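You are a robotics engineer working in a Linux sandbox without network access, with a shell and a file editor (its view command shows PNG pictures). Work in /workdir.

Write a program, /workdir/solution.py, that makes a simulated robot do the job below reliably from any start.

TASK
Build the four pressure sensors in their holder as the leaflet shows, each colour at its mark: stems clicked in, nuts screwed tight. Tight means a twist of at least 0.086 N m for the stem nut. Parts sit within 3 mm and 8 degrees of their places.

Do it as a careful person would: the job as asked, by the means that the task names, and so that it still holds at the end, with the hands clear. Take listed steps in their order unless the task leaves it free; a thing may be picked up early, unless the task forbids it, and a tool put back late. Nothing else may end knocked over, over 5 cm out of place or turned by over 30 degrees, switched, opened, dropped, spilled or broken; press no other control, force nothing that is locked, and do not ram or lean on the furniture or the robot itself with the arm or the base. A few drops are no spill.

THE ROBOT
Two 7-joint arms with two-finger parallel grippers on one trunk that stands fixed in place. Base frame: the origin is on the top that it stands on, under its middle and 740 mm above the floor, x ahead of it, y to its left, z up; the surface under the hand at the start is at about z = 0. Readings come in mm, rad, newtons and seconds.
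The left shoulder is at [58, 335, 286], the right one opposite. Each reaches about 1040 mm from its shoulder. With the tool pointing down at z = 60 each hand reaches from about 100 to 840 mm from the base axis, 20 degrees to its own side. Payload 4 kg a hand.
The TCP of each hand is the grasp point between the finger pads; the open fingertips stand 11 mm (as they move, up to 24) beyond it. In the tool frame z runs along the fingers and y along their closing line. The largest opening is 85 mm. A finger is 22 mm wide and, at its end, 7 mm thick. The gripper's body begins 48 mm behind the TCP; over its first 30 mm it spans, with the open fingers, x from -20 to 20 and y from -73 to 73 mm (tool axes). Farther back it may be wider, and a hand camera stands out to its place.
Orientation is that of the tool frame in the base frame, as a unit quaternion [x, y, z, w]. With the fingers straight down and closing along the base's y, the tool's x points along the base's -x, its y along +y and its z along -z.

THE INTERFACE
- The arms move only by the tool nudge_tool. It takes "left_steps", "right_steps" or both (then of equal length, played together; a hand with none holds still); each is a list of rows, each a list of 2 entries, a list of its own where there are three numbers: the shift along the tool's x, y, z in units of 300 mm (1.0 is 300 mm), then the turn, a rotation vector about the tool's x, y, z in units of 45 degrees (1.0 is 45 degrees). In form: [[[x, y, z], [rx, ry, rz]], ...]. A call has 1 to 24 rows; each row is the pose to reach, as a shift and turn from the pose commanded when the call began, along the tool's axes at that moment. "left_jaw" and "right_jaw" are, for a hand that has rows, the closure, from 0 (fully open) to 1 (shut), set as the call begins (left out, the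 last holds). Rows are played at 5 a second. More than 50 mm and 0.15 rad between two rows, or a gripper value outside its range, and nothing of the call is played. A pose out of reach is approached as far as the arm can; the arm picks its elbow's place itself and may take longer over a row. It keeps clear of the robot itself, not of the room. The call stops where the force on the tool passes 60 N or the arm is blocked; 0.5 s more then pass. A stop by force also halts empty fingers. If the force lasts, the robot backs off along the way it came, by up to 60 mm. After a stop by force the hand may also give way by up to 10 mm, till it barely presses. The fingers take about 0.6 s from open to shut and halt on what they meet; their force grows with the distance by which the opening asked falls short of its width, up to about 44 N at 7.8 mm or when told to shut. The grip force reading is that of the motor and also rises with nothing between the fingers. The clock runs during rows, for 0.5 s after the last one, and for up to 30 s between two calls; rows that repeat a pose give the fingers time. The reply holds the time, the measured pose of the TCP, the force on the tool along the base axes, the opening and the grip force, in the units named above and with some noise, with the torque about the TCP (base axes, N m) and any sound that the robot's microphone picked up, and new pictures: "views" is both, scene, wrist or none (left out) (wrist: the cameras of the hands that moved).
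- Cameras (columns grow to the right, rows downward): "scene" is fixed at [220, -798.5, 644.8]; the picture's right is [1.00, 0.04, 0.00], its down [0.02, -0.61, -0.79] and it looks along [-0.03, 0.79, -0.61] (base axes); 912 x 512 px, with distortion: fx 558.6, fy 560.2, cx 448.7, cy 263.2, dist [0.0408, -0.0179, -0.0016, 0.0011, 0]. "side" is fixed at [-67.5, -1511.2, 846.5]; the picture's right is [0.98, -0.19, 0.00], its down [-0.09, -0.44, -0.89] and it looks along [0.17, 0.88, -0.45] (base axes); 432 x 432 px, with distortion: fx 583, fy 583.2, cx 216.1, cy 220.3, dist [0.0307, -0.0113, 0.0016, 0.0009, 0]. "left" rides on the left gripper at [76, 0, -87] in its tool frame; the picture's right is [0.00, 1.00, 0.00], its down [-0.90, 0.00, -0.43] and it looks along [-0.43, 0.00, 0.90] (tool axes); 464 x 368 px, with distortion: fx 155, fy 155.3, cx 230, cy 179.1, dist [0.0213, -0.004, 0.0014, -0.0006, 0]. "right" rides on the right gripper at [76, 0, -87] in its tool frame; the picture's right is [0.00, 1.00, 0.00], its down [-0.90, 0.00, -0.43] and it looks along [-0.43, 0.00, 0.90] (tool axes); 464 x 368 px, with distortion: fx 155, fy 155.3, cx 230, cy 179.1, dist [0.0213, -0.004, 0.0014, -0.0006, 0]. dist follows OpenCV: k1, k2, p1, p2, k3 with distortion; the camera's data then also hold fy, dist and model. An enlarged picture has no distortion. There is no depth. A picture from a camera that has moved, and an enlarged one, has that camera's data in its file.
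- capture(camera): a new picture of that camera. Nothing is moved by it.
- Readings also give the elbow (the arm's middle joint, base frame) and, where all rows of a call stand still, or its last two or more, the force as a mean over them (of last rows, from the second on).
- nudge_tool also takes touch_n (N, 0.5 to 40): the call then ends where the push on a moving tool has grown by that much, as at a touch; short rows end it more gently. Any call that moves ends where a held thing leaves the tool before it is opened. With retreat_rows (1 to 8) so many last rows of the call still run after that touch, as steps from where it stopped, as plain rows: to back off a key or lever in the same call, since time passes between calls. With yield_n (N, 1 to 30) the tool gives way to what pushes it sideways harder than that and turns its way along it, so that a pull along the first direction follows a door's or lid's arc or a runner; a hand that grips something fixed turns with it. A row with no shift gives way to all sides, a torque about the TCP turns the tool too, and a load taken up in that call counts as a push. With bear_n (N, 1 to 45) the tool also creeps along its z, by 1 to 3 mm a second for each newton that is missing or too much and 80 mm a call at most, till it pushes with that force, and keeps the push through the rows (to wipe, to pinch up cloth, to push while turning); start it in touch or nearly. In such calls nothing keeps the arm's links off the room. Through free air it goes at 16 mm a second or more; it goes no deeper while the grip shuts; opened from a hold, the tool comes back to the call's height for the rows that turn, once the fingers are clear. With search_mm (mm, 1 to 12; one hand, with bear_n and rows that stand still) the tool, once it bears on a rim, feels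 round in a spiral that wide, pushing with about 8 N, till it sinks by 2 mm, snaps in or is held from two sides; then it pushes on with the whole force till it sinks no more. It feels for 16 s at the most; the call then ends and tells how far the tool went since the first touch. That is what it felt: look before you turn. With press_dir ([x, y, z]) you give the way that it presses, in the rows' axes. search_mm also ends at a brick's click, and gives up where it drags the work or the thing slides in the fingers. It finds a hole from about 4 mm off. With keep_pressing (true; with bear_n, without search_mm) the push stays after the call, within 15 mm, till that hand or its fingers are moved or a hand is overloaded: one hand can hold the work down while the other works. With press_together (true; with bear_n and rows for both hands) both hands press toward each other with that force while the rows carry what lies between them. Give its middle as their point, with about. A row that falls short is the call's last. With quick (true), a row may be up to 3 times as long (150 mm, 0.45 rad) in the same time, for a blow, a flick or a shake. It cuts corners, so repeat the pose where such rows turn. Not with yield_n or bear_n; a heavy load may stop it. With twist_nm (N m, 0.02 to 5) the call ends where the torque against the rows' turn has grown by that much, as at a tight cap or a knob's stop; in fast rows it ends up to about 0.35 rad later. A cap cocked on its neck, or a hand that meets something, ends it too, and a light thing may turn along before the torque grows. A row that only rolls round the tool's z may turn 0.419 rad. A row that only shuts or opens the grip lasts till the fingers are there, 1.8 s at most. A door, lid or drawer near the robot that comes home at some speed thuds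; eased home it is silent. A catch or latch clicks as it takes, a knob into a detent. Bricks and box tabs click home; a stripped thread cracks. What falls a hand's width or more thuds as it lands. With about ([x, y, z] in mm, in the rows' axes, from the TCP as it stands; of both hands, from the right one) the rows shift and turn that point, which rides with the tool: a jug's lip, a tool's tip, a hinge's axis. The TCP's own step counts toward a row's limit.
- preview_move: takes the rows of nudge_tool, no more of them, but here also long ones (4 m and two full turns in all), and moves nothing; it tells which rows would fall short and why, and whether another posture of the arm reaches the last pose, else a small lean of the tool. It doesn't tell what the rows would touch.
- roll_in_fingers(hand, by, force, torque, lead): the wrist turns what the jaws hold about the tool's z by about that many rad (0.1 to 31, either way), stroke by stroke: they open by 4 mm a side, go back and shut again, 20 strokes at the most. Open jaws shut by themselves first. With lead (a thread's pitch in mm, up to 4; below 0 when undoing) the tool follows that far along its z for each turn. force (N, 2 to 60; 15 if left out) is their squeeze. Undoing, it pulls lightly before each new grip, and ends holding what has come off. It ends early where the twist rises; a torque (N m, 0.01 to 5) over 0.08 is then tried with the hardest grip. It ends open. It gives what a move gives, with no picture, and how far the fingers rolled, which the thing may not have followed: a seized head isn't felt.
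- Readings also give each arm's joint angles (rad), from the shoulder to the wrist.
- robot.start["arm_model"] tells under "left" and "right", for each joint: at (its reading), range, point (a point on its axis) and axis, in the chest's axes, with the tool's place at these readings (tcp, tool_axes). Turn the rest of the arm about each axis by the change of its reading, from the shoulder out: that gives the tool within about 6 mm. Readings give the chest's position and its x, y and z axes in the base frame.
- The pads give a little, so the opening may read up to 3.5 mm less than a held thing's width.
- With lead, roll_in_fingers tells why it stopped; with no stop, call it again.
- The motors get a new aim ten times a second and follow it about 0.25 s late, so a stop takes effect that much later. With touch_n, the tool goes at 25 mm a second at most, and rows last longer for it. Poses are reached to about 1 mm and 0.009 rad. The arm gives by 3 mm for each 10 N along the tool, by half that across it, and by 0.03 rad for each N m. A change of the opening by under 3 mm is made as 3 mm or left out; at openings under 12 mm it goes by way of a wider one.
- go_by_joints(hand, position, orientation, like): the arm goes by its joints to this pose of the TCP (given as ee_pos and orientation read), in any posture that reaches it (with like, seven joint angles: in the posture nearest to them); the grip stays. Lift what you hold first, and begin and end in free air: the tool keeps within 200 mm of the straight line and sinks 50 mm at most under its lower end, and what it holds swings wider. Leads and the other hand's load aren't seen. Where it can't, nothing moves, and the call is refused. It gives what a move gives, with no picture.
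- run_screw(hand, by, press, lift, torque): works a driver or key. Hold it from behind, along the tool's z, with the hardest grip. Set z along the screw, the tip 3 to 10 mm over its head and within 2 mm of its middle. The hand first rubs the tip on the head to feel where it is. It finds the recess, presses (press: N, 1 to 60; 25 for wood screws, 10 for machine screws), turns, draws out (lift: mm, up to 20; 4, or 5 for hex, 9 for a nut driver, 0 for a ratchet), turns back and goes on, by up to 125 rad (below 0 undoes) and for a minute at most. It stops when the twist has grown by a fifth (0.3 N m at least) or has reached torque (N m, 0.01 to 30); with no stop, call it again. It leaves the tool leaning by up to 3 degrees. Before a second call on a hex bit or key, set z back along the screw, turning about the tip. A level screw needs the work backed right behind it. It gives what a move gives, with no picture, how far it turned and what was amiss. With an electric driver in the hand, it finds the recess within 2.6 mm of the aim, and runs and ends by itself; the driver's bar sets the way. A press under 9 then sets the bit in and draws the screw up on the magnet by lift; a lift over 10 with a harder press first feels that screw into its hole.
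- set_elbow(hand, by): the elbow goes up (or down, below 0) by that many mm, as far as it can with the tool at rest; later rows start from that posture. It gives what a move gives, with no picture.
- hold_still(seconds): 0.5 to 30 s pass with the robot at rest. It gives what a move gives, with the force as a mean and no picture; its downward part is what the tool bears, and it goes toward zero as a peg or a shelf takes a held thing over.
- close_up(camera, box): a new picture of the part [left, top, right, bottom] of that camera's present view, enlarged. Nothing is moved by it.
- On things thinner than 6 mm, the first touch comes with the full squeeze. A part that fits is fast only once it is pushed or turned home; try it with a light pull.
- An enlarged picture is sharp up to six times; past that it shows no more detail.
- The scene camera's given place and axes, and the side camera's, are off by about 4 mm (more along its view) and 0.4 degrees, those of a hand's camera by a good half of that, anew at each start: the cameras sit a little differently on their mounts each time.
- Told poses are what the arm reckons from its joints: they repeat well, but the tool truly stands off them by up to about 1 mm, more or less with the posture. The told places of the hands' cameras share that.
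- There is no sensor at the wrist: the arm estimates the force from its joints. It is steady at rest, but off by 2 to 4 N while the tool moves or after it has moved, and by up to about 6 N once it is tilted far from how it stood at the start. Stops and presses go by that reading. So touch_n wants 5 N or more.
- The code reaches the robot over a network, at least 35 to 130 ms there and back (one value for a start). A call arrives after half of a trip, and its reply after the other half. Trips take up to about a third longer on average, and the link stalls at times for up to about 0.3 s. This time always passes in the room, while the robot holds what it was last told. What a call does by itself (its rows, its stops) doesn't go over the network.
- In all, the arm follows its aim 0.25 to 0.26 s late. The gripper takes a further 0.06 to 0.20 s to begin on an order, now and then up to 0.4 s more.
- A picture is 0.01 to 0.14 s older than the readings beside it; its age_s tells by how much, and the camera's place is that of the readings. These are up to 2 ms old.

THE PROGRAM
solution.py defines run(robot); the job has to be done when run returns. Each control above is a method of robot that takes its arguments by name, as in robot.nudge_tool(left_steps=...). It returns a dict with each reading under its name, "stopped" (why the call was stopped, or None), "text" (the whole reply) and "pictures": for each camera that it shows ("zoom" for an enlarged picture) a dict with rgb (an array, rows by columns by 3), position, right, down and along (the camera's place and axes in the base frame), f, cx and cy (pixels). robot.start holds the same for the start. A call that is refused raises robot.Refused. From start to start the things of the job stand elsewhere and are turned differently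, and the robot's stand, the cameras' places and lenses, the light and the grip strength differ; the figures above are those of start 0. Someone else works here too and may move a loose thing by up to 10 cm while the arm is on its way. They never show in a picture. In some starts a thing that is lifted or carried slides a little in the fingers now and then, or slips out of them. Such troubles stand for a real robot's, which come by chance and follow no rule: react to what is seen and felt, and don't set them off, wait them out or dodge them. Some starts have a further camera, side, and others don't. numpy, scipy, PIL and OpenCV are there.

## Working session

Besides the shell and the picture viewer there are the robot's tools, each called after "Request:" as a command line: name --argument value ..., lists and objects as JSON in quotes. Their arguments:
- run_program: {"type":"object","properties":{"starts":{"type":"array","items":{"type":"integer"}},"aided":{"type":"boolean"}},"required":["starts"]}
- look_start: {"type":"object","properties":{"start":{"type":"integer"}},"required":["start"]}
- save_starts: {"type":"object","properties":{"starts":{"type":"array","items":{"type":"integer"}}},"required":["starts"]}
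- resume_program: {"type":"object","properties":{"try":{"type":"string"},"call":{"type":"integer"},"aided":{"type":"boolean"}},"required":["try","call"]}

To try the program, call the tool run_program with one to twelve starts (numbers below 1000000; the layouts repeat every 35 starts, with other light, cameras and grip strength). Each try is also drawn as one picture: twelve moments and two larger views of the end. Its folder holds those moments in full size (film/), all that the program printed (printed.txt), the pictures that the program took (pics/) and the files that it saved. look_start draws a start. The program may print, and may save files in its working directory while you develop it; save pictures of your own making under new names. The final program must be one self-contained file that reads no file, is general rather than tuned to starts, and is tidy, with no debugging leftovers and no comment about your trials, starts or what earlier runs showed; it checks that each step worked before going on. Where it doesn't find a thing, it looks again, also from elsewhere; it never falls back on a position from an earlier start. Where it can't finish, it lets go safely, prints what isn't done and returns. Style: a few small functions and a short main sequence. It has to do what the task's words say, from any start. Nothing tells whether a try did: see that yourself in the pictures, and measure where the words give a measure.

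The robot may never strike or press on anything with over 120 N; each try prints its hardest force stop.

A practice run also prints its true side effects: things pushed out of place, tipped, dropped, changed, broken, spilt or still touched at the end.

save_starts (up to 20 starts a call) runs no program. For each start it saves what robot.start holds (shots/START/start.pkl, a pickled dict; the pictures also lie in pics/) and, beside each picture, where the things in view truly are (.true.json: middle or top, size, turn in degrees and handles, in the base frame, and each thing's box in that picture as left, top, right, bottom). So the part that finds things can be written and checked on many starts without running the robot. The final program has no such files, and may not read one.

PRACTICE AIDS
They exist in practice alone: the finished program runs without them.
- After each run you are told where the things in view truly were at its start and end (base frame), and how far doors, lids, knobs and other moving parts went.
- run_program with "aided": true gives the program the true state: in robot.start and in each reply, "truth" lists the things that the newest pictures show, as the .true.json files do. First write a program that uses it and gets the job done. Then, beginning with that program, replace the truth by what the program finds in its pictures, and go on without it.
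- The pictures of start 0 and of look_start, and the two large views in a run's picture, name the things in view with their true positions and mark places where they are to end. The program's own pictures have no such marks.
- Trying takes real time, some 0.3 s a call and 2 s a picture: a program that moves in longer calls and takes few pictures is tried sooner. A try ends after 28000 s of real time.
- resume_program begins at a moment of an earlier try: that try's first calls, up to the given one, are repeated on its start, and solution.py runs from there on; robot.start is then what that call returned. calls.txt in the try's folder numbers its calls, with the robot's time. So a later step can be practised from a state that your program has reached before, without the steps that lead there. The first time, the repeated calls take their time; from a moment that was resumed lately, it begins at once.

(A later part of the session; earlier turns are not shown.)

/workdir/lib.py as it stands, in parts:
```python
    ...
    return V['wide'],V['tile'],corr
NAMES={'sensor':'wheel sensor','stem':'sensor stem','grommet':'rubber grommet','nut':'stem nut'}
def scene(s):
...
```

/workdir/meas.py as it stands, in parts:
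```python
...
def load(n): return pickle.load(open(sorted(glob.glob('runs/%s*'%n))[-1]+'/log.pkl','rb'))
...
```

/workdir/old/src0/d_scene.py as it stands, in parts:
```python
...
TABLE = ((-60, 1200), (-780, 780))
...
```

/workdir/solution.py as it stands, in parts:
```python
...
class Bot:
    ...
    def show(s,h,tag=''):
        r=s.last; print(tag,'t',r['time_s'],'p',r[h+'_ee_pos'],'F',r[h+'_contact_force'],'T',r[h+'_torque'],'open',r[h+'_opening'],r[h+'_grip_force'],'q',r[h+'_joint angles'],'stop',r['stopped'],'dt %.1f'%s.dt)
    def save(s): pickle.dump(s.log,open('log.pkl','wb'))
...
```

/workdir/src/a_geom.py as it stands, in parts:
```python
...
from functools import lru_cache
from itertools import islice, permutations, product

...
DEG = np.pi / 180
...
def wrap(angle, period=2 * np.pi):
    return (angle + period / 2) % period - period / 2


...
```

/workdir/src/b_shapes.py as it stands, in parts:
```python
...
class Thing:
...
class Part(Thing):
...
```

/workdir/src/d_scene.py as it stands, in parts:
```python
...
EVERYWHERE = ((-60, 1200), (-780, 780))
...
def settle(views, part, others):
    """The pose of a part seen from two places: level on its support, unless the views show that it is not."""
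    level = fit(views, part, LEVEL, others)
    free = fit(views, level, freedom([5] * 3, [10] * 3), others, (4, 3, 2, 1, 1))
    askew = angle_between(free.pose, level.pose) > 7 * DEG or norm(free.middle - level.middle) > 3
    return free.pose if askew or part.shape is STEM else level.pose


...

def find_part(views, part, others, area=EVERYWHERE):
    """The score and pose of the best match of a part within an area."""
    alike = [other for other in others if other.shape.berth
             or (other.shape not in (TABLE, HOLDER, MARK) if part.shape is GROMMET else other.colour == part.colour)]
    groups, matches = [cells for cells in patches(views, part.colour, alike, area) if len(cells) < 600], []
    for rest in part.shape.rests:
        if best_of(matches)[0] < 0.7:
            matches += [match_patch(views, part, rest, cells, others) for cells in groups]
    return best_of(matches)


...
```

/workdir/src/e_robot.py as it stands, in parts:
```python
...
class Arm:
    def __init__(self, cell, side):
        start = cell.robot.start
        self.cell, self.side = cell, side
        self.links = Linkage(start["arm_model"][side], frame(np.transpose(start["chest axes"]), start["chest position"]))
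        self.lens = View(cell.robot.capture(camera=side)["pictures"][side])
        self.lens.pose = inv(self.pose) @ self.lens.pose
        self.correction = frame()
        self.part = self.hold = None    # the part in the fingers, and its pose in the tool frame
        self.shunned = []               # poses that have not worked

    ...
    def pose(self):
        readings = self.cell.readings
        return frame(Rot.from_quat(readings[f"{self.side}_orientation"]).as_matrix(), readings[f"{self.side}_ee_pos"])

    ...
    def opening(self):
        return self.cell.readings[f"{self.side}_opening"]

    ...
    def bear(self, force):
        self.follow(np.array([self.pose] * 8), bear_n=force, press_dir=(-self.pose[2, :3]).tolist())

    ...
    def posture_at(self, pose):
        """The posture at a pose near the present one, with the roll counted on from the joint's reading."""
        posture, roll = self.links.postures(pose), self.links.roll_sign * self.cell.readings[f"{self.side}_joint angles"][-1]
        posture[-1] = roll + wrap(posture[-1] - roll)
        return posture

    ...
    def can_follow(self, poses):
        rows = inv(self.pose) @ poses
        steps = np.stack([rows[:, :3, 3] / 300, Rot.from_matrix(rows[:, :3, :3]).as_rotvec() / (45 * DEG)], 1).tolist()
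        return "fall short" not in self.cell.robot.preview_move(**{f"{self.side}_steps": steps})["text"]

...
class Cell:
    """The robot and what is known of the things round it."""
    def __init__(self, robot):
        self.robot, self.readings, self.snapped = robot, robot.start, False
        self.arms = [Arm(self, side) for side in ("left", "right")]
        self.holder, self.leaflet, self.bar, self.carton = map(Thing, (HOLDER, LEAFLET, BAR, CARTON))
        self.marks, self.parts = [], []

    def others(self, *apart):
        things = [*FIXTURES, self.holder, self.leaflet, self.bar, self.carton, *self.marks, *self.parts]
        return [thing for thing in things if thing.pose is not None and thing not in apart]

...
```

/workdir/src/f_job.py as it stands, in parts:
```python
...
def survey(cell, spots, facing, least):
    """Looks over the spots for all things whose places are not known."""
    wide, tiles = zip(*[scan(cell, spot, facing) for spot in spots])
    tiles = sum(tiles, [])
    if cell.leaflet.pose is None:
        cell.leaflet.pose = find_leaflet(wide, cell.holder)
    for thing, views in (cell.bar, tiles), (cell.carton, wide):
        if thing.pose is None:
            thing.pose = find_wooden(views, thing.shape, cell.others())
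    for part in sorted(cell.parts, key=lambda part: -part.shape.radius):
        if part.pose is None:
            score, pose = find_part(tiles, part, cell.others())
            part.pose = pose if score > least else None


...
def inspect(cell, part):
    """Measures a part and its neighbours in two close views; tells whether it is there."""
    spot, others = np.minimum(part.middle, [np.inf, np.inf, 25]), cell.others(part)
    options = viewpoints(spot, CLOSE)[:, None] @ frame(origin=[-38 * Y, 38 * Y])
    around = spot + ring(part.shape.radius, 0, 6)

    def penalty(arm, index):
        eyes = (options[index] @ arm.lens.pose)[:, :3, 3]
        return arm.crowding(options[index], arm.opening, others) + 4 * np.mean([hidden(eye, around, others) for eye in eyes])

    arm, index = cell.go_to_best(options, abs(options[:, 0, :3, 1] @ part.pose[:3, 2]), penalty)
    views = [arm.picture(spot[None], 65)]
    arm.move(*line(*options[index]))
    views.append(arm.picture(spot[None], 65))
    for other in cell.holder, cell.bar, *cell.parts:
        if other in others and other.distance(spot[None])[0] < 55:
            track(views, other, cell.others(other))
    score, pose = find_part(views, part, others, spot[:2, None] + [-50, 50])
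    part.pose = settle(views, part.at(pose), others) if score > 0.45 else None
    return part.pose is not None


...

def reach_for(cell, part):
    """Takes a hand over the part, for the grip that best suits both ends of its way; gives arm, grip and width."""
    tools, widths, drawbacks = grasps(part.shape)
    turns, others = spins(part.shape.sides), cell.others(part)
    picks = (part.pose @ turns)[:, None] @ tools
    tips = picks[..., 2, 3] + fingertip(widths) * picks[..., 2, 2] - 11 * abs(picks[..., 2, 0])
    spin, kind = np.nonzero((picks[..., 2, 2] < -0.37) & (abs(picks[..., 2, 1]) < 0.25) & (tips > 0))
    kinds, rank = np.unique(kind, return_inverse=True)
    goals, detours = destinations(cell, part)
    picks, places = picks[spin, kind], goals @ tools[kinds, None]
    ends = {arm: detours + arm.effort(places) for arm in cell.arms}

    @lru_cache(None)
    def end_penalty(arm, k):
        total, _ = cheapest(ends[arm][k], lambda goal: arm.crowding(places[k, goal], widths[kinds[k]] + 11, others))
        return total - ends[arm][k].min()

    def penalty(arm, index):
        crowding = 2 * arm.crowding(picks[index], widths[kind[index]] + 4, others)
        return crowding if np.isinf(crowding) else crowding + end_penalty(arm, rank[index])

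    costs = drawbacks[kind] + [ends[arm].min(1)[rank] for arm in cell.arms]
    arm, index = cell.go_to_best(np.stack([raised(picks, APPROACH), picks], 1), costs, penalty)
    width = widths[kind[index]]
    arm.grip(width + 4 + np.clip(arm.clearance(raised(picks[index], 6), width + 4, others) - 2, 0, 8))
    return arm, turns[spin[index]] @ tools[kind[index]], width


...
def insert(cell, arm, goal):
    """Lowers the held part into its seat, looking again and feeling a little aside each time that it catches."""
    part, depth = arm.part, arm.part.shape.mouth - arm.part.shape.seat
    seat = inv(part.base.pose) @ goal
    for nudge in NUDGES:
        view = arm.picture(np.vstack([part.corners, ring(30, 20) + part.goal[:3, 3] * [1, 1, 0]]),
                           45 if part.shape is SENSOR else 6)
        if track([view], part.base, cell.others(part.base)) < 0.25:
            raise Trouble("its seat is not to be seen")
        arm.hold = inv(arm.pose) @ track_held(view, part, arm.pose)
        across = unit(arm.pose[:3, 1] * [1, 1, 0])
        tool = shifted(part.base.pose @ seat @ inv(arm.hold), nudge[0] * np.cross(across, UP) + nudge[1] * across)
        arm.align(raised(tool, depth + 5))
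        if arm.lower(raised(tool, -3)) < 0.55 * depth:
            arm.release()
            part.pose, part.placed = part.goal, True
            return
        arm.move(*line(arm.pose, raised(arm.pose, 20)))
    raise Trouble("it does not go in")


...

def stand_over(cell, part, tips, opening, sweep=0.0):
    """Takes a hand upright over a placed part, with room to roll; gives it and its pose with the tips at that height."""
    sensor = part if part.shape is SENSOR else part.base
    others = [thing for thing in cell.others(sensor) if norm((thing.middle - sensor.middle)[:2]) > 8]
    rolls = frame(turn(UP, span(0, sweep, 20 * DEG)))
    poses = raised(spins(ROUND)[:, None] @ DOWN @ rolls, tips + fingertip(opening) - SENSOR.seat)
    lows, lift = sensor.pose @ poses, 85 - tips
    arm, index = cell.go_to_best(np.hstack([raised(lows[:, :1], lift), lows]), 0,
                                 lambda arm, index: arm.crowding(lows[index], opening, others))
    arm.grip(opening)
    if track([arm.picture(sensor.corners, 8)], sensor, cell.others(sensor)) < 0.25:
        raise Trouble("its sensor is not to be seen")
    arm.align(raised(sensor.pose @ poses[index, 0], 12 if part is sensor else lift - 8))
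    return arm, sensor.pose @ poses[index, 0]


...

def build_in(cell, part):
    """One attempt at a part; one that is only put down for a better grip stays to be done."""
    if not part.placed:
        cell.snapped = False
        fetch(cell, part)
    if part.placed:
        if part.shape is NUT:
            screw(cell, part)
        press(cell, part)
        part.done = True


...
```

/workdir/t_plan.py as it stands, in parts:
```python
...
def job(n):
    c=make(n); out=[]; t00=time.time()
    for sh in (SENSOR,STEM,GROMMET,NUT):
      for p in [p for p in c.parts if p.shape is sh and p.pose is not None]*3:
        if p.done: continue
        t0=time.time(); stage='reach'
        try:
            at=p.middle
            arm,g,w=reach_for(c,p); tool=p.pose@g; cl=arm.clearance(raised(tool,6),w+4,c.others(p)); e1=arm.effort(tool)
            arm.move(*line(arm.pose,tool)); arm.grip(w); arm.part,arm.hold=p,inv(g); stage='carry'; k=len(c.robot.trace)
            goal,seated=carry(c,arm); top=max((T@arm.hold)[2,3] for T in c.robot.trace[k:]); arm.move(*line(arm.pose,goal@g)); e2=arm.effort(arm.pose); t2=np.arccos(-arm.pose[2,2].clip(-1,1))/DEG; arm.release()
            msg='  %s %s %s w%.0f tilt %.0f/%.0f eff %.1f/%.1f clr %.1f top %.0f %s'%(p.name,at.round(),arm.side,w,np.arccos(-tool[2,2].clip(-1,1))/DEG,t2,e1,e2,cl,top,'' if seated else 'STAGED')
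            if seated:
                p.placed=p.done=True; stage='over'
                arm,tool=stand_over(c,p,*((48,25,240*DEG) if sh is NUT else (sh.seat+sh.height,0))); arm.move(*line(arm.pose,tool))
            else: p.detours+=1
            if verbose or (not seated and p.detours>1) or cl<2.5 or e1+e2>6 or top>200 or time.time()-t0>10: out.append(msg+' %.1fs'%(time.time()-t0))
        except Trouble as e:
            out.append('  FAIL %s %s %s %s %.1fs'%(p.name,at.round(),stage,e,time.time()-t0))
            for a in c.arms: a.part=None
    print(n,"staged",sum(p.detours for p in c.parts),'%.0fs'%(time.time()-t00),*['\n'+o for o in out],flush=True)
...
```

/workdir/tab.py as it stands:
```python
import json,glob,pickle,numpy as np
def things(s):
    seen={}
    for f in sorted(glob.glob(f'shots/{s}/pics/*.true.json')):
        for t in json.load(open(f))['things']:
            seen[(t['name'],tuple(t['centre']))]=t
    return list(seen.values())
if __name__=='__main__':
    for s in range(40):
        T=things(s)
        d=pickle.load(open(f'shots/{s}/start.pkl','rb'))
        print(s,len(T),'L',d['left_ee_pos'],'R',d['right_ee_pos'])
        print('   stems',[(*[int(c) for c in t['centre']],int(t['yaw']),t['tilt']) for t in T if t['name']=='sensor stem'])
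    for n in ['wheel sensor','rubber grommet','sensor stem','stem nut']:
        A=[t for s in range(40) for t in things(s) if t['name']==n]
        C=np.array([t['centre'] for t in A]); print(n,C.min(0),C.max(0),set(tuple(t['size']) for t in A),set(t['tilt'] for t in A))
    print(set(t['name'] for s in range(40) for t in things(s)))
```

View /workdir/start0/pics/000_scene.png

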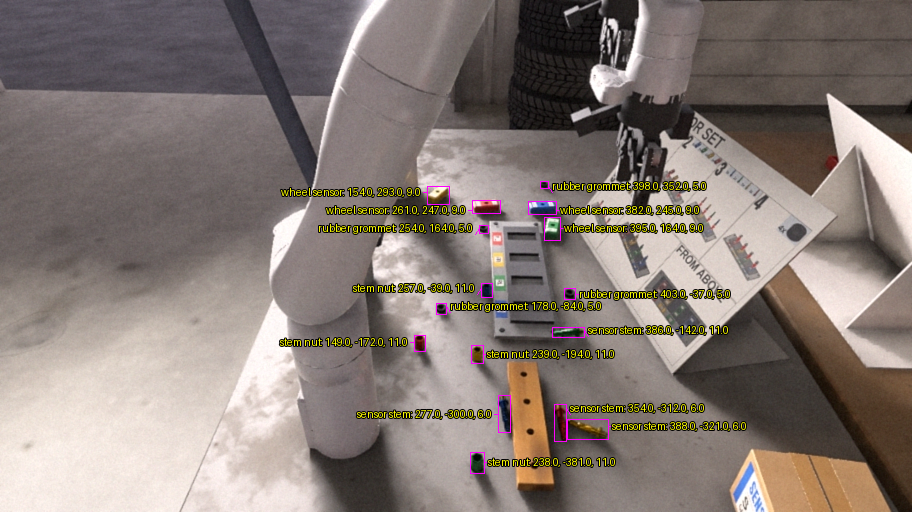

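```bash
cd /workdir; ls runs | head -50 | tr '\n' ' '; ls runs/015_start30 runs/015_start30/pics | head -24; head -12 runs/015_start30/calls.txt | cut -c1-200; cat data.py montage.py; grep -rh -i "left the\|leaves\|slip" runs/*/printed.txt | cut -c1-300 | head
```

```text
003_start1 004_start26 005_start26 006_start26 007_start26 008_start26 009_start26 010_start26 011_start26 012_start26 013_start0 013_start1 013_start10 013_start11 013_start2 013_start3 013_start4 013_start5 013_start6 013_start7 013_start8 013_start9 014_start12 014_start13 014_start14 014_start15 014_start16 014_start17 014_start18 014_start19 014_start20 014_start21 014_start22 014_start23 015_start24 015_start25 015_start26 015_start27 015_start28 015_start29 015_start30 015_start31 015_start32 015_start33 015_start34 runs/015_start30:
calls.txt
film
film.png
log.pkl
pics
printed.txt
solution.py

runs/015_start30/pics:
000_left.json
000_left.png
000_right.json
000_right.png
000_scene.json
000_scene.png
000_side.json
000_side.png
005_zoom.json
005_zoom.png
006_zoom.json
006_zoom.png
007_zoom.json
007_zoom.png
1 1.0 s nudge_tool
2 1.9 s nudge_tool
3 5.5 s nudge_tool
4 5.7 s close_up
5 5.8 s close_up
6 5.9 s close_up
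7 6.1 s close_up
8 6.2 s close_up
9 8.5 s nudge_tool
10 8.6 s close_up
11 8.8 s close_up
12 8.9 s close_up
import pickle,glob,numpy as np,cv2,sys
from tab import things
def survey(s):
    d=glob.glob('runs/01[345]_start%d'%s)[0]
    return pickle.load(open(d+'/log.pkl','rb'))
def truth(s):
    seen={}
    for t in things(s): seen[(t['name'],tuple(np.round(t['centre'])))]=t
    for P in survey(s):
        for t in P['truth'] or []:
            k=(t['name'],tuple(np.round(t['centre'])))
            if not any(k[0]==o[0] and np.linalg.norm(np.subtract(k[1],o[1]))<4 for o in seen): seen[k]=t
    return list(seen.values())
from meas import proj,montage,ortho
def crop(s,c,half=45,sc=2.0,L=None,z=None):
    L=L or [P for P in survey(s) if P['tag']=='tile']; best=None
    for P in L:
        u,v=proj(P,c); H,W=P['rgb'].shape[:2]; m=min(u,v,W-u,H-v)
        k=min(m,half*1.4)*10-np.linalg.norm(np.subtract(c,P['position']))
        if best is None or k>best[0]: best=(k,P)
    return ortho(best[1],c,(0,-1,0),(-1,0,0),(-half,half),(-half,half),sc,0,1.3)
import sys, cv2, numpy as np
def montage(ims, cols, w=None, labels=None):
    out=[]
    for i,im in enumerate(ims):
        if isinstance(im,str): im=cv2.imread(im)
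        if w: im=cv2.resize(im,(w,int(im.shape[0]*w/im.shape[1])),interpolation=cv2.INTER_AREA if w<im.shape[1] else cv2.INTER_CUBIC)
        im=im.copy()
        if labels: cv2.putText(im,str(labels[i]),(4,16),0,0.5,(0,255,255),1)
        out.append(im)
    H=max(i.shape[0] for i in out); W=max(i.shape[1] for i in out)
    rows=(len(out)+cols-1)//cols
    M=np.zeros((rows*H,cols*W,3),np.uint8)
    for i,im in enumerate(out):
        r,c=divmod(i,cols); M[r*H:r*H+im.shape[0],c*W:c*W+im.shape[1]]=im
    return M
if __name__=='__main__':
    o,cols,w=sys.argv[1],int(sys.argv[2]),int(sys.argv[3])
    fs=sys.argv[4:]
    cv2.imwrite(o,montage(fs,cols,w,[f[-28:] for f in fs]))
```

```bash
cd /workdir; mkdir -p dev; python3 - <<'E'
import re
p='src/a_geom.py'; s=open(p).read(); s=s.replace("from itertools import islice,","from itertools import cycle, islice,"); open(p,'w').write(s)
p='src/e_robot.py'; s=open(p).read()
s=s.replace("""        self.marks, self.parts = [], []
""","""        self.marks, self.parts = [], []
        self.decoys = []                            # matches from afar that a close look has not borne out
        self.swings = cycle((1, -1, 0.5, -0.5))     # turns of the camera for each further survey
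""")
open(p,'w').write(s)
p='src/f_job.py'; s=open(p).read()
s=s.replace("find_part(tiles, part, cell.others())","find_part(tiles, part, cell.others(), cell.decoys)")
s=s.replace("find_part(views, part, others, spot[:2, None] + [-50, 50])","find_part(views, part, others, area=spot[:2, None] + [-50, 50])")
s=s.replace("""    part.pose = settle(views, part.at(pose), others) if score > 0.45 else None
    return part.pose is not None
""","""    if score < 0.45:
        cell.decoys = [*cell.decoys[-5:], part.at(part.pose)]
    part.pose = None if score < 0.45 else settle(views, part.at(pose), others)
    return part.pose is not None
""")
open(p,'w').write(s)
p='src/d_scene.py'; s=open(p).read()
s=s.replace("def find_part(views, part, others, area=EVERYWHERE):","def find_part(views, part, others, decoys=(), area=EVERYWHERE):")
s=s.replace("alike = [other for other in others if other.shape.berth","alike = [other for other in (*others, *decoys) if other.shape.berth")
open(p,'w').write(s)
E
cat > dev/wrap.py <<'E'


# ================================================================ DEV WRAPPER
import pickle as _pk, time as _tm, os as _os, traceback as _tb
np.set_printoptions(precision=1, suppress=True, linewidth=200)
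_S = dict(n=0, depth=0, truth=[], cell=None, t=0.0, fn=[], tt={})
_NAMES = {'sensor': 'wheel sensor', 'stem': 'sensor stem', 'grommet': 'rubber grommet', 'nut': 'stem nut'}
_SH = {x.name: x for x in (SENSOR, STEM, NUT, GROMMET, HOLDER, BAR, CARTON, LEAFLET, MARK, TABLE, TRUNK, COLUMN)}
def _p(*a): print('%4d %6.1f ' % (_S['n'], _S['t']) + '  ' * _S['depth'] + ' '.join(map(str, a)), flush=True)
def _err(th):
    if th.pose is None: return 'None'
    s = '%s ax%s' % (th.middle, np.array2string(th.pose[:3, 0 if th.shape.sides <= 2 else 2], precision=2))
    c = [t for t in _S['truth'] if t['name'] == _NAMES.get(th.shape.name)]
    if c: s += ' ERR%s' % min((th.middle - t['centre'] for t in c), key=norm)
    return s
def _r(v):
    if isinstance(v, Thing): return (getattr(v, 'name', '') or v.shape.name)
    if isinstance(v, Arm): return v.side
    if isinstance(v, (float, np.floating)): return '%.2f' % v
    if isinstance(v, np.ndarray): return str(v[:3, 3]) if v.shape == (4, 4) else '<>' if v.size > 4 else str(v)
    if isinstance(v, tuple): return ','.join(map(_r, v))
    if isinstance(v, (int, str, bool, np.bool_, np.integer)): return str(v)
    return ''
def _dump(cell): return [(t.shape.name, None if t.pose is None else t.pose.copy(), t.colour, getattr(t, 'name', '')) for t in cell.others()]
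class _Robot:
    def __init__(s, r): s.r, s.start, s.Refused = r, r.start, r.Refused; s.log = open('log.pkl', 'wb')
    def __getattr__(s, name):
        def f(**k):
            _S['n'] += 1
            try: r = getattr(s.r, name)(**k)
            except s.r.Refused as e: _p('REFUSED', name, e); raise
            _S['t'] = r.get('time_s', _S['t']); c = _S['cell']
            if r.get('truth') and r.get('pictures'): _S['truth'] = r['truth']
            h = k.get('hand') or k.get('camera') or ('left' if 'left_steps' in k else 'right')
            if name == 'close_up':
                a = c.arms[h == 'right'] if h in ('left', 'right') else c.arms[0]
                _pk.dump(dict(n=_S['n'], fn=list(_S['fn']), hand=h, pic={x: y for x, y in r['pictures']['zoom'].items() if x != 'rgb'}, corr=a.correction, tool=a.pose, opening=a.opening, things=_dump(c), truth=r.get('truth'), held=a.part and a.part.name), s.log); s.log.flush()
            elif name == 'preview_move':
                if 'fall short' in r['text']: _p('. preview', r['text'][:260].replace('\n', ' '))
            elif name != 'capture':
                o = {x: round(y, 2) if isinstance(y, float) else y for x, y in k.items() if not x.endswith('steps') and x not in ('hand', 'press_dir')}
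                extra = [l[:230] for l in r['text'].split('\n') if l.strip() and not l.startswith(('time_s', 'left_', 'right_', 'chest', 'truth'))]
                _p('.', name[:5], h[0], len(k.get(h + '_steps', [])), o or '', np.array(r[h + '_ee_pos']), 'F', np.array(r[h + '_contact_force']), 'Tz %.2f o%.1f g%.0f' % (r[h + '_torque'][2], r[h + '_opening'], r[h + '_grip_force']), ' | '.join(extra))
            return r
        return f
def _trace(name):
    g = globals()[name]
    def f(*a, **k):
        th = next((x for x in a if isinstance(x, Thing)), None); quiet = name in ('track', 'track_held', 'find_part', 'settle')
        if name == 'build_in':
            c = a[0]; _pk.dump(dict(things=[(x.pose) for x in (c.holder, c.leaflet, c.bar, c.carton)], marks=[(m.pose, m.colour) for m in c.marks], corr=[x.correction for x in c.arms],
                parts=[{x: (y.name if isinstance(y, Shape) else ('#', (c.parts + [c.holder]).index(y)) if isinstance(y, Thing) else y) for x, y in vars(p).items()} for p in c.parts]), open('state_%d.pkl' % _S['n'], 'wb'))
        if not quiet: _p('>', name, _r(th))
        _S['depth'] += 1; _S['fn'].append(name + ':' + _r(th)); t0 = _tm.process_time()
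        try: out = g(*a, **k)
        except Trouble as e: _p('TROUBLE', e); raise
        finally: _S['depth'] -= 1; _S['fn'].pop(); dt = _tm.process_time() - t0; _S['tt'][name] = _S['tt'].get(name, 0) + dt
        if name in ('track_held', 'settle'): th = th.at(out)
        if name == 'find_part': th = th.at(out[1])
        if quiet or out is not None: _p('<', name, _r(th), _r(out), _err(th) if th and quiet else '', 'cpu%.1f' % dt if dt > 1 else '')
        if name in ('reach_for', 'carry', 'stand_over'):
            arm = next((x for x in a if isinstance(x, Arm)), None) or out[0]; _p('  tilt %.0f' % (np.arccos(-arm.pose[2, 2].clip(-1, 1)) / DEG), 'q', np.array2string(np.array(arm.cell.readings[arm.side + '_joint angles']), precision=2))
        return out
    globals()[name] = f
for _n in 'prepare meet_holder survey inspect reach_for pick carry put_down insert stand_over press screw build_in track track_held find_part settle'.split() + globals().get('_MORE', []):
    if _n in globals(): _trace(_n)
_run, _init = run, Cell.__init__
def _cinit(s, r): _S['cell'] = s; _init(s, r)
Cell.__init__ = _cinit
def run(robot):
    global prepare, meet_holder, survey_table
    if robot.start['time_s'] > 1:
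        st = _pk.load(open(open('/workdir/tmp/resume.txt').read().strip(), 'rb')); keep = survey_table
        def prepare(c):
            for x, p in zip((c.holder, c.leaflet, c.bar, c.carton), st['things']): x.pose = p
            c.marks += [Thing(MARK, *m) for m in st['marks']]
            for a, k in zip(c.arms, st['corr']): a.correction = k
            c.parts += [Part(SENSOR) for _ in st['parts']]
            for p, d in zip(c.parts, st['parts']):
                for x, y in d.items(): setattr(p, x, _SH[y] if x == 'shape' else (c.parts + [c.holder])[y[1]] if isinstance(y, tuple) and y[0] == '#' else y)
        def meet_holder(c): pass
        def survey_table(c):
            global survey_table
            survey_table = keep
    t0 = _tm.time()
    try: _run(_Robot(robot))
    except Exception: print('CRASH', _tb.format_exc())
    print('calls %d sim %.0f real %.0f cpu %.0f' % (_S['n'], _S['t'], _tm.time() - t0, _tm.process_time()), {k: round(v) for k, v in _S['tt'].items() if v > 15})
E
cat > mk <<'E'
#!/bin/bash
cd /workdir
if [ "$1" = final ]; then cat src/*.py > solution.py; else cat src/*.py dev/wrap.py $1 > solution.py; fi
python3 -c "import solution" && wc -l solution.py
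E
chmod +x mk; ./mk
```

```text
1303 solution.py
```

Request:
run_program --starts '[26,1,5,10]' --aided true

```text
start 26: the program ran to its end; ended at 2897 s after 2519 calls; force stops 0; side effects: none; picture: runs/016_start26/film.png
truly, at the start (base frame, mm): wheel sensor middle [284.0, 89.0, 9.0], turned -89.0 degrees; rubber grommet middle [299.0, 322.0, 5.0], turned 91.0 degrees; wheel sensor middle [253.0, 163.0, 9.0], turned -87.0 degrees; rubber grommet middle [284.0, -44.0, 5.0], turned 95.0 degrees; wheel sensor middle [396.0, 172.0, 9.0], turned 157.0 degrees; rubber grommet middle [224.0, -70.0, 5.0], turned 91.0 degrees; wheel sensor middle [380.0, 314.0, 9.0], turned -42.0 degrees; rubber grommet middle [465.0, -360.0, 5.0], turned -49.0 degrees; sensor stem middle [370.0, -395.0, 34.0], turned -90.0 degrees; stem nut middle [92.0, -248.0, 11.0], turned -145.0 degrees; sensor stem middle [334.0, -525.0, 6.0], turned -42.0 degrees; stem nut middle [176.0, -357.0, 11.0], turned -133.0 degrees; sensor stem middle [334.0, -296.0, 6.0], turned -28.0 degrees; stem nut middle [264.0, -449.0, 11.0], turned 96.0 degrees; sensor stem middle [370.0, -345.0, 34.0], turned -90.0 degrees; stem nut middle [155.0, -155.0, 11.0], turned -59.0 degrees
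truly, at the end (base frame, mm): 
.014, -2.967] | stops so far: 1
2484 2867.9     . nudge r 24  [ 273.6 -128.9  350.9] F [-1.8  1.3 -1.4] Tz 0.11 o22.0 g0 right joints allow a turn about the tool's z of: [4.887, -1.047] | stops so far: 1
2485 2869.3     . nudge r 4  [ 273.5 -128.8  350.8] F [-1.9  1.5 -1.4] Tz 0.11 o22.0 g0 right joints allow a turn about the tool's z of: [4.887, -1.047] | stops so far: 1
2492 2872.7     . nudge r 11  [413.  -87.9 349.6] F [-2.   2.4 -0.6] Tz -0.27 o22.0 g0 right joints allow a turn about the tool's z of: [5.236, -1.047] | stops so far: 1
2499 2877.1     . nudge r 16  [ 199.3 -398.2  351.2] F [-2.8  2.2 -2.1] Tz -0.04 o22.0 g0 right joints allow a turn about the tool's z of: [6.283, -2.094] | stops so far: 1
2506 2880.9     . nudge r 13  [ 417.1 -401.4  349.8] F [-2.6  1.9 -1.7] Tz 0.03 o22.0 g0 right joints allow a turn about the tool's z of: [5.411, -0.698] | stops so far: 1
2511 2880.9     < find_part red sensor's nut 0.31,[ 262.9 -340.1    0. ] [ 262.9 -340.1   10.5] ax[0. 0. 1.] ERR[  -8.1 -124.1  -14.5] 
2511 2880.9     < find_part blue sensor's nut 0.41,[ 612.  -636.7    0. ] [ 612.  -636.7   10.5] ax[0. 0. 1.] ERR[ 341.  -420.7  -14.5] 
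2511 2880.9   > inspect blue sensor's nut
2513 2888.1     . nudge r 24  [ 533.4 -543.   130.5] F [-3.1  1.9 -1.7] Tz 0.10 o22.0 g0 right joints allow a turn about the tool's z of: [4.014, -4.014] | stops so far: 1
2514 2889.9     . nudge r 6  [ 538.1 -549.2  120. ] F [-4.1  0.5 -0.7] Tz 0.07 o22.0 g0 right joints allow a turn about the tool's z of: [4.014, -4.014] | stops so far: 1
2516 2892.0     . nudge r 7  [ 498.8 -615.2  119.8] F [-1.6  1.7 -1.9] Tz -0.05 o22.0 g0 right joints allow a turn about the tool's z of: [4.189, -4.014] | stops so far: 1
2517 2892.0     < find_part blue sensor's nut 0.00, None 
2517 2892.0   < inspect blue sensor's nut False  
2517 2892.0   TROUBLE it is not to be seen
blue sensor's nut: it is not to be seen
2519 2896.5 . nudge r 18  [ 327.1 -334.2  425.2] F [-2.8  0.9 -1.4] Tz 0.03 o22.0 g0 right joints allow a turn about the tool's z of: [2.967, -4.014] | stops so far: 1
not done: green sensor, blue sensor, red sensor's stem, yellow sensor's stem, green sensor's stem, blue sensor's stem, red sensor's grommet, yellow sensor's grommet, green sensor's grommet, blue sensor's grommet, red sensor's nut, yellow sensor's nut, green sensor's nut, blue sensor's nut
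calls 2519 sim 2896 real 2686 cpu 125 {'find_part': 44, 'survey': 43, 'inspect': 41, 'reach_for': 32, 'pick': 34, 'build_in': 110}

start 1: the program ran to its end; ended at 44 s after 57 calls; force stops 0; side effects: none; picture: runs/016_start1/film.png
truly, at the start (base frame, mm): wheel sensor middle [363.0, 218.0, 9.0], turned 131.0 degrees; rubber grommet middle [228.0, -122.0, 5.0], turned 26.0 degrees; wheel sensor middle [268.0, 245.0, 9.0], turned 28.0 degrees; rubber grommet middle [512.0, 46.0, 5.0], turned -162.0 degrees; wheel sensor middle [450.0, 118.0, 9.0], turned 22.0 degrees; rubber grommet middle [138.0, 33.0, 5.0], turned 92.0 degrees; wheel sensor middle [439.0, 252.0, 9.0], turned 10.0 degrees; rubber grommet middle [457.0, -305.0, 5.0], turned 141.0 degrees; sensor stem middle [406.0, -354.0, 6.0], turned 171.0 degrees; stem nut middle [149.0, -185.0, 11.0], turned 101.0 degrees; sensor stem middle [345.0, -417.0, 6.0], turned -92.0 degrees; stem nut middle [272.0, -309.0, 11.0], turned -137.0 degrees; sensor stem middle [468.0, -233.0, 6.0], turned -30.0 degrees; stem nut middle [366.0, -479.0, 11.0], turned 168.0 degrees; sensor stem middle [454.0, -264.0, 6.0], turned 177.0 degrees; stem nut middle [200.0, -171.0, 11.0], turned 19.0 degrees
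truly, at the end (base frame, mm): wheel sensor middle [363.0, 218.0, 9.0], turned 131.0 degrees; rubber grommet middle [228.0, -122.0, 5.0], turned 26.0 degrees; wheel sensor middle [268.0, 245.0, 9.0], turned 28.0 degrees; rubber grommet middle [512.0, 46.0, 5.0], turned -162.0 degrees; wheel sensor middle [450.0, 118.0, 9.0], turned 22.0 degrees; rubber grommet middle [138.0, 33.0, 5.0], turned 92.0 degrees; wheel sensor middle [439.0, 252.0, 9.0], turned 10.0 degrees; rubber grommet middle [457.0, -305.0, 5.0], turned 141.0 degrees; sensor stem middle [406.0, -354.0, 6.0], turned 171.0 degrees; stem nut middle [149.0, -185.0, 11.0], turned 101.0 degrees; sensor stem middle [345.0, -417.0, 6.0], turned -92.0 degrees; stem nut middle [272.0, -309.0, 11.0], turned -137.0 degrees; sensor stem middle [468.0, -233.0, 6.0], turned -30.0 degrees; stem nut middle [366.0, -479.0, 11.0], turned 168.0 degrees; sensor stem middle [454.0, -264.0, 6.0], turned 177.0 degrees; stem nut middle [200.0, -171.0, 11.0], turned 19.0 degrees
3 o85.3 g0 right joints allow a turn about the tool's z of: [4.189, -2.967]
  13   16.5   . nudge l 14  [265.5 -50.2 350.4] F [-1.3  1.4 -1.5] Tz 0.03 o85.3 g0 left joints allow a turn about the tool's z of: [2.094, -4.538]
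  18   16.5 > survey 
  20   21.8   . nudge l 17  [198.9 323.7 350.8] F [-1.5  0.6  0.5] Tz -0.05 o85.3 g0 left joints allow a turn about the tool's z of: [1.92, -3.491]
  27   25.3   . nudge l 10  [321.4 301.2 350.2] F [-3.6 -0.4  0.2] Tz 0.16 o85.3 g0 left joints allow a turn about the tool's z of: [1.92, -6.283]
  34   29.6   . nudge l 14  [286.8  10.9 350.4] F [ 0.   1.2 -0.9] Tz 0.04 o85.3 g0 left joints allow a turn about the tool's z of: [0.873, -5.411]
  41   33.3   . nudge l 11  [416.4  11.2 350.3] F [-2.7 -0.5 -0.3] Tz 0.03 o85.3 g0 left joints allow a turn about the tool's z of: [0.873, -6.283]
  47   33.3   . preview left hand would fall short: row 12, 13, 14 (row 12: the arm would meet the other arm; short by 23.0 mm and 0.035 rad; no clear posture reaches the last pose from here; it does with the tool turned by [-0.227, 0.122, -0.07] rad about the base axes)
  48   33.3   . preview left hand would fall short: row 12, 13, 14, 15, 16 (row 12: the arm would meet the other arm; short by 12.0 mm and 0.017 rad; no clear posture reaches the last pose from here; it does with the tool turned by [-0.227, 0.122, -0.07] rad about the base axes)
  50   38.5   . nudge l 16  [ 332.9 -187.2  349.6] F [-0.6  2.1  0. ] Tz 0.00 o85.3 g0 left joints allow a turn about the tool's z of: [1.92, -4.712]
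  57   44.0   . nudge l 18  [ 356.2 -262.6  358.2] F [-0.6  1.2  0.5] Tz 0.27 o85.3 g0 left joints allow a turn about the tool's z of: [1.222, -5.585] | stops so far: 1 | stopped in row 18 (left hand): the arm was blocked (hand on the other arm); the commanded pose is now the measured one
  57   44.0   TROUBLE the left arm fell short (stopped in row 18 (left hand): the arm was blocked (hand on the other arm); the commanded pose is now the measured one)
stopped: the left arm fell short (stopped in row 18 (left hand): the arm was blocked (hand on the other arm); the commanded pose is now the measured one)
not done: red sensor, yellow sensor, green sensor, blue sensor, red sensor's stem, yellow sensor's stem, green sensor's stem, blue sensor's stem, red sensor's grommet, yellow sensor's grommet, green sensor's grommet, blue sensor's grommet, red sensor's nut, yellow sensor's nut, green sensor's nut, blue sensor's nut
calls 57 sim 44 real 41 cpu 2 {}

start 5: the program ran to its end; ended at 3943 s after 2682 calls; force stops 2, the hardest at 96 N; side effects: none; picture: runs/016_start5/film.png
truly, at the start (base frame, mm): wheel sensor middle [315.0, 321.0, 9.0], turned -59.0 degrees; rubber grommet middle [443.0, 98.0, 5.0], turned 92.0 degrees; wheel sensor middle [232.0, 419.0, 9.0], turned 125.0 degrees; rubber grommet middle [296.0, 71.0, 5.0], turned 41.0 degrees; wheel sensor middle [428.0, 327.0, 9.0], turned -33.0 degrees; rubber grommet middle [427.0, -218.0, 5.0], turned 11.0 degrees; wheel sensor middle [318.0, 495.0, 9.0], turned -38.0 degrees; rubber grommet middle [248.0, 17.0, 5.0], turned -115.0 degrees; sensor stem middle [406.0, -264.0, 6.0], turned -122.0 degrees; stem nut middle [178.0, -102.0, 11.0], turned 119.0 degrees; sensor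 stem middle [435.0, -305.0, 6.0], turned -93.0 degrees; stem nut middle [230.0, -192.0, 11.0], turned -154.0 degrees; sensor stem middle [449.0, -149.0, 6.0], turned -26.0 degrees; stem nut middle [219.0, -263.0, 11.0], turned -22.0 degrees; sensor stem middle [362.0, -204.0, 34.0], turned -89.0 degrees; stem nut middle [222.0, -55.0, 11.0], turned -120.0 degrees
truly, at the end (base frame, mm): wheel sensor middle [266.0, 218.0, 9.0], turned 107.0 degrees; rubber grommet middle [255.0, 124.0, 25.0], turned 89.0 degrees; wheel sensor middle [380.0, 105.0, 17.0], turned 90.0 degrees; rubber grommet middle [254.0, -123.0, 22.0], turned 25.0 degrees; wheel sensor middle [261.0, -127.0, 9.0], turned -120.0 degrees; rubber grommet middle [380.0, 111.0, 30.0], turned -12.0 degrees; wheel sensor middle [255.0, 124.0, 9.0], turned -165.0 degrees; rubber grommet middle [269.0, 223.0, 22.0], turned -135.0 degrees; sensor stem middle [406.0, -264.0, 6.0], turned -122.0 degrees; stem nut middle [257.0, 176.0, 11.0], turned -15.0 degrees; sensor stem middle [153.0, 6.0, 6.0], turned 104.0 degrees; stem nut middle [370.0, 34.0, 16.0], turned -166.0 degrees; sensor stem middle [299.0, -405.0, 6.0], turned 149.0 degrees; stem nut middle [271.0, -131.0, 24.0], turned -112.0 degrees; sensor stem middle [255.0, 124.0, 35.0], turned -152.0 degrees; stem nut middle [255.0, 124.0, 40.0], turned 175.0 degrees
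  . nudge r 14  [248.   -6.  351.3] F [-1.   0.2 -0.9] Tz -0.02 o25.2 g0 right joints allow a turn about the tool's z of: [4.538, -1.745] | stops so far: 2, the hardest at 96 N
2655 3919.4     . nudge r 12  [449.1 -13.7 349.7] F [-1.9 -0.5 -3.2] Tz 0.11 o25.2 g0 right joints allow a turn about the tool's z of: [4.887, -1.745] | stops so far: 2, the hardest at 96 N
2662 3923.5     . nudge r 16  [ 203.6 -247.6  350.8] F [ 0.  -1.1 -1.4] Tz 0.16 o25.2 g0 right joints allow a turn about the tool's z of: [4.189, -3.142] | stops so far: 2, the hardest at 96 N
2669 3927.2     . nudge r 13  [ 422.6 -246.2  349.6] F [-1.8  0.  -1.3] Tz 0.13 o25.2 g0 right joints allow a turn about the tool's z of: [6.109, -1.222] | stops so far: 2, the hardest at 96 N
2674 3927.2     < find_part green sensor's nut 0.00, None 
2674 3927.2   TROUBLE it is not to be seen
green sensor's nut: it is not to be seen
2674 3927.2 > build_in blue sensor's nut
2674 3927.2   > screw blue sensor's nut
2674 3927.2     > stand_over blue sensor's nut
2676 3933.3       . nudge r 24  [ 333.5 -334.4  426.5] F [-0.2  1.  -2.3] Tz -0.18 o25.2 g0 right joints allow a turn about the tool's z of: [4.189, -2.967] | stops so far: 2, the hardest at 96 N
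2678 3937.5       . nudge l 17  [257.6 122.3 101.2] F [ 0.5  0.6 -0.2] Tz 0.21 o22.0 g0 left joints allow a turn about the tool's z of: [6.109, -3.142] | stops so far: 2, the hardest at 96 N
2679 3938.7       . nudge l 3 {'left_jaw': 0.71} [257.1 123.4 101.3] F [ 0.5  0.1 -0.1] Tz 0.19 o24.8 g0 left joints allow a turn about the tool's z of: [6.109, -3.142] | stops so far: 2, the hardest at 96 N
2680 3938.7       < track blue sensor 0.15 [257.8 122.9   8.5] ax[0.75 0.66 0.  ] ERR[ 2.8 -1.1 -0.5] 
2680 3938.7       TROUBLE its sensor is not to be seen
2680 3938.7     TROUBLE its sensor is not to be seen
2680 3938.7   TROUBLE its sensor is not to be seen
blue sensor's nut: its sensor is not to be seen
2682 3942.8 . nudge l 17  [324.9 332.2 427.3] F [-0.9 -2.6 -0.5] Tz 0.11 o24.8 g0 left joints allow a turn about the tool's z of: [3.142, -3.142] | stops so far: 2, the hardest at 96 N
not done: red sensor, green sensor, blue sensor, red sensor's stem, yellow sensor's stem, green sensor's stem, blue sensor's stem, yellow sensor's grommet, blue sensor's grommet, red sensor's nut, yellow sensor's nut, green sensor's nut, blue sensor's nut
calls 2682 sim 3943 real 3728 cpu 113 {'find_part': 29, 'survey': 22, 'inspect': 36, 'reach_for': 33, 'pick': 36, 'build_in': 97}

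start 10: the program ran to its end; ended at 1208 s after 1271 calls; force stops 0; side effects: none; picture: runs/016_start10/film.png
truly, at the start (base frame, mm): wheel sensor middle [205.0, 92.0, 9.0], turned -89.0 degrees; rubber grommet middle [362.0, 93.0, 5.0], turned -154.0 degrees; wheel sensor middle [349.0, 208.0, 9.0], turned -175.0 degrees; rubber grommet middle [450.0, -60.0, 5.0], turned -99.0 degrees; wheel sensor middle [447.0, 47.0, 9.0], turned -1.0 degrees; rubber grommet middle [292.0, -318.0, 5.0], turned 48.0 degrees; wheel sensor middle [482.0, 191.0, 9.0], turned -113.0 degrees; rubber grommet middle [217.0, -279.0, 5.0], turned -96.0 degrees; sensor stem middle [336.0, -426.0, 6.0], turned -154.0 degrees; stem nut middle [307.0, -398.0, 11.0], turned -173.0 degrees; sensor stem middle [386.0, -480.0, 34.0], turned -95.0 degrees; stem nut middle [195.0, -458.0, 11.0], turned -29.0 degrees; sensor stem middle [292.0, -233.0, 6.0], turned 2.0 degrees; stem nut middle [330.0, -510.0, 11.0], turned -19.0 degrees; sensor stem middle [358.0, -384.0, 6.0], turned -161.0 degrees; stem nut middle [120.0, -254.0, 11.0], turned 134.0 degrees
truly, at the end (base frame, mm): wheel sensor middle [282.0, 115.0, 9.0], turned -61.0 degrees; rubber grommet middle [362.0, 93.0, 5.0], turned -154.0 degrees; wheel sensor middle [349.0, 208.0, 9.0], turned -175.0 degrees; rubber grommet middle [450.0, -60.0, 5.0], turned -99.0 degrees; wheel sensor middle [383.0, -165.0, 20.0], turned -90.0 degrees; rubber grommet middle [292.0, -318.0, 5.0], turned 48.0 degrees; wheel sensor middle [259.0, -57.0, 9.0], turned -90.0 degrees; rubber grommet middle [217.0, -279.0, 5.0], turned -96.0 degrees; sensor stem middle [336.0, -426.0, 6.0], turned -154.0 degrees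; stem nut middle [307.0, -398.0, 11.0], turned -173.0 degrees; sensor stem middle [386.0, -480.0, 34.0], turned -95.0 degrees; stem nut middle [195.0, -458.0, 11.0], turned -29.0 degrees; sensor stem middle [292.0, -233.0, 6.0], turned 2.0 degrees; stem nut middle [330.0, -510.0, 11.0], turned -19.0 degrees; sensor stem middle [358.0, -384.0, 6.0], turned -161.0 degrees; stem nut middle [120.0, -254.0, 11.0], turned 134.0 degrees
8 1206.3     . nudge r 15  [ 341.3 -406.1  120.4] F [0.7 0.7 0.6] Tz 0.11 o36.8 g0 right joints allow a turn about the tool's z of: [2.793, -4.887]
1270 1208.4     . nudge r 7  [ 302.8 -473.2  119.5] F [1.  1.3 0.3] Tz 0.09 o36.8 g0 right joints allow a turn about the tool's z of: [3.142, -4.712]
1271 1208.4     < track stem block 0.48 [ 393.2 -406.     8. ] ax[0.09 1.   0.  ] 
1271 1208.4     < track green sensor's nut 0.58 [ 331.7 -510.4   10.5] ax[0. 0. 1.] ERR[ 1.7 -0.4 -0.5] 
1271 1208.4     < find_part yellow sensor's stem 0.72,[ 385.9 -481.9    7. ] [ 385.9 -481.9   34. ] ax[0. 0. 1.] ERR[-0.1 -1.9 -0. ] 
1271 1208.4     < settle yellow sensor's stem [ 385.2 -482.5   -8.3] [ 385.8 -481.6   18.7] ax[0.03 0.03 1.  ] ERR[ -0.2  -1.6 -15.3] 
1271 1208.4   < inspect yellow sensor's stem True  
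1271 1208.4   > pick yellow sensor's stem
1271 1208.4     > reach_for yellow sensor's stem
CRASH Traceback (most recent call last):
  File "solution.py", line 1301, in run
    try: _run(_Robot(robot))
         ~~~~^^^^^^^^^^^^^^^
  File "solution.py", line 1210, in run
    build_step(cell, [part for part in cell.parts if part.shape is shape])
    ~~~~~~~~~~^^^^^^^^^^^^^^^^^^^^^^^^^^^^^^^^^^^^^^^^^^^^^^^^^^^^^^^^^^^^
  File "solution.py", line 1198, in build_step
    build_in(cell, part)
    ~~~~~~~~^^^^^^^^^^^^
  File "solution.py", line 1270, in f
    try: out = g(*a, **k)
               ~^^^^^^^^^
  File "solution.py", line 1186, in build_in
    fetch(cell, part)
    ~~~~~^^^^^^^^^^^^
  File "solution.py", line 1110, in fetch
    arm = pick(cell, part)
  File "solution.py", line 1270, in f
    try: out = g(*a, **k)
               ~^^^^^^^^^
  File "solution.py", line 1053, in pick
    arm, grip, width = reach_for(cell, part)
                       ~~~~~~~~~^^^^^^^^^^^^
  File "solution.py", line 1270, in f
    try: out = g(*a, **k)
               ~^^^^^^^^^
  File "solution.py", line 1032, in reach_for
    goals, detours = destinations(cell, part)
                     ~~~~~~~~~~~~^^^^^^^^^^^^
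  File "solution.py", line 1014, in destinations
    seats = part.goal @ spins(2 if part.shape is SENSOR else ROUND)
            ^^^^^^^^^
  File "solution.py", line 244, in goal
    return self.base.pose @ self.seat
           ~~~~~~~~~~~~~~~^~~~~~~~~~~
ValueError: matmul: Input operand 0 does not have enough dimensions (has 0, gufunc core with signature (n?,k),(k,m?)->(n?,m?) requires 1)

calls 1271 sim 1208 real 1094 cpu 74 {'find_part': 53, 'survey': 56, 'build_in': 59}
```

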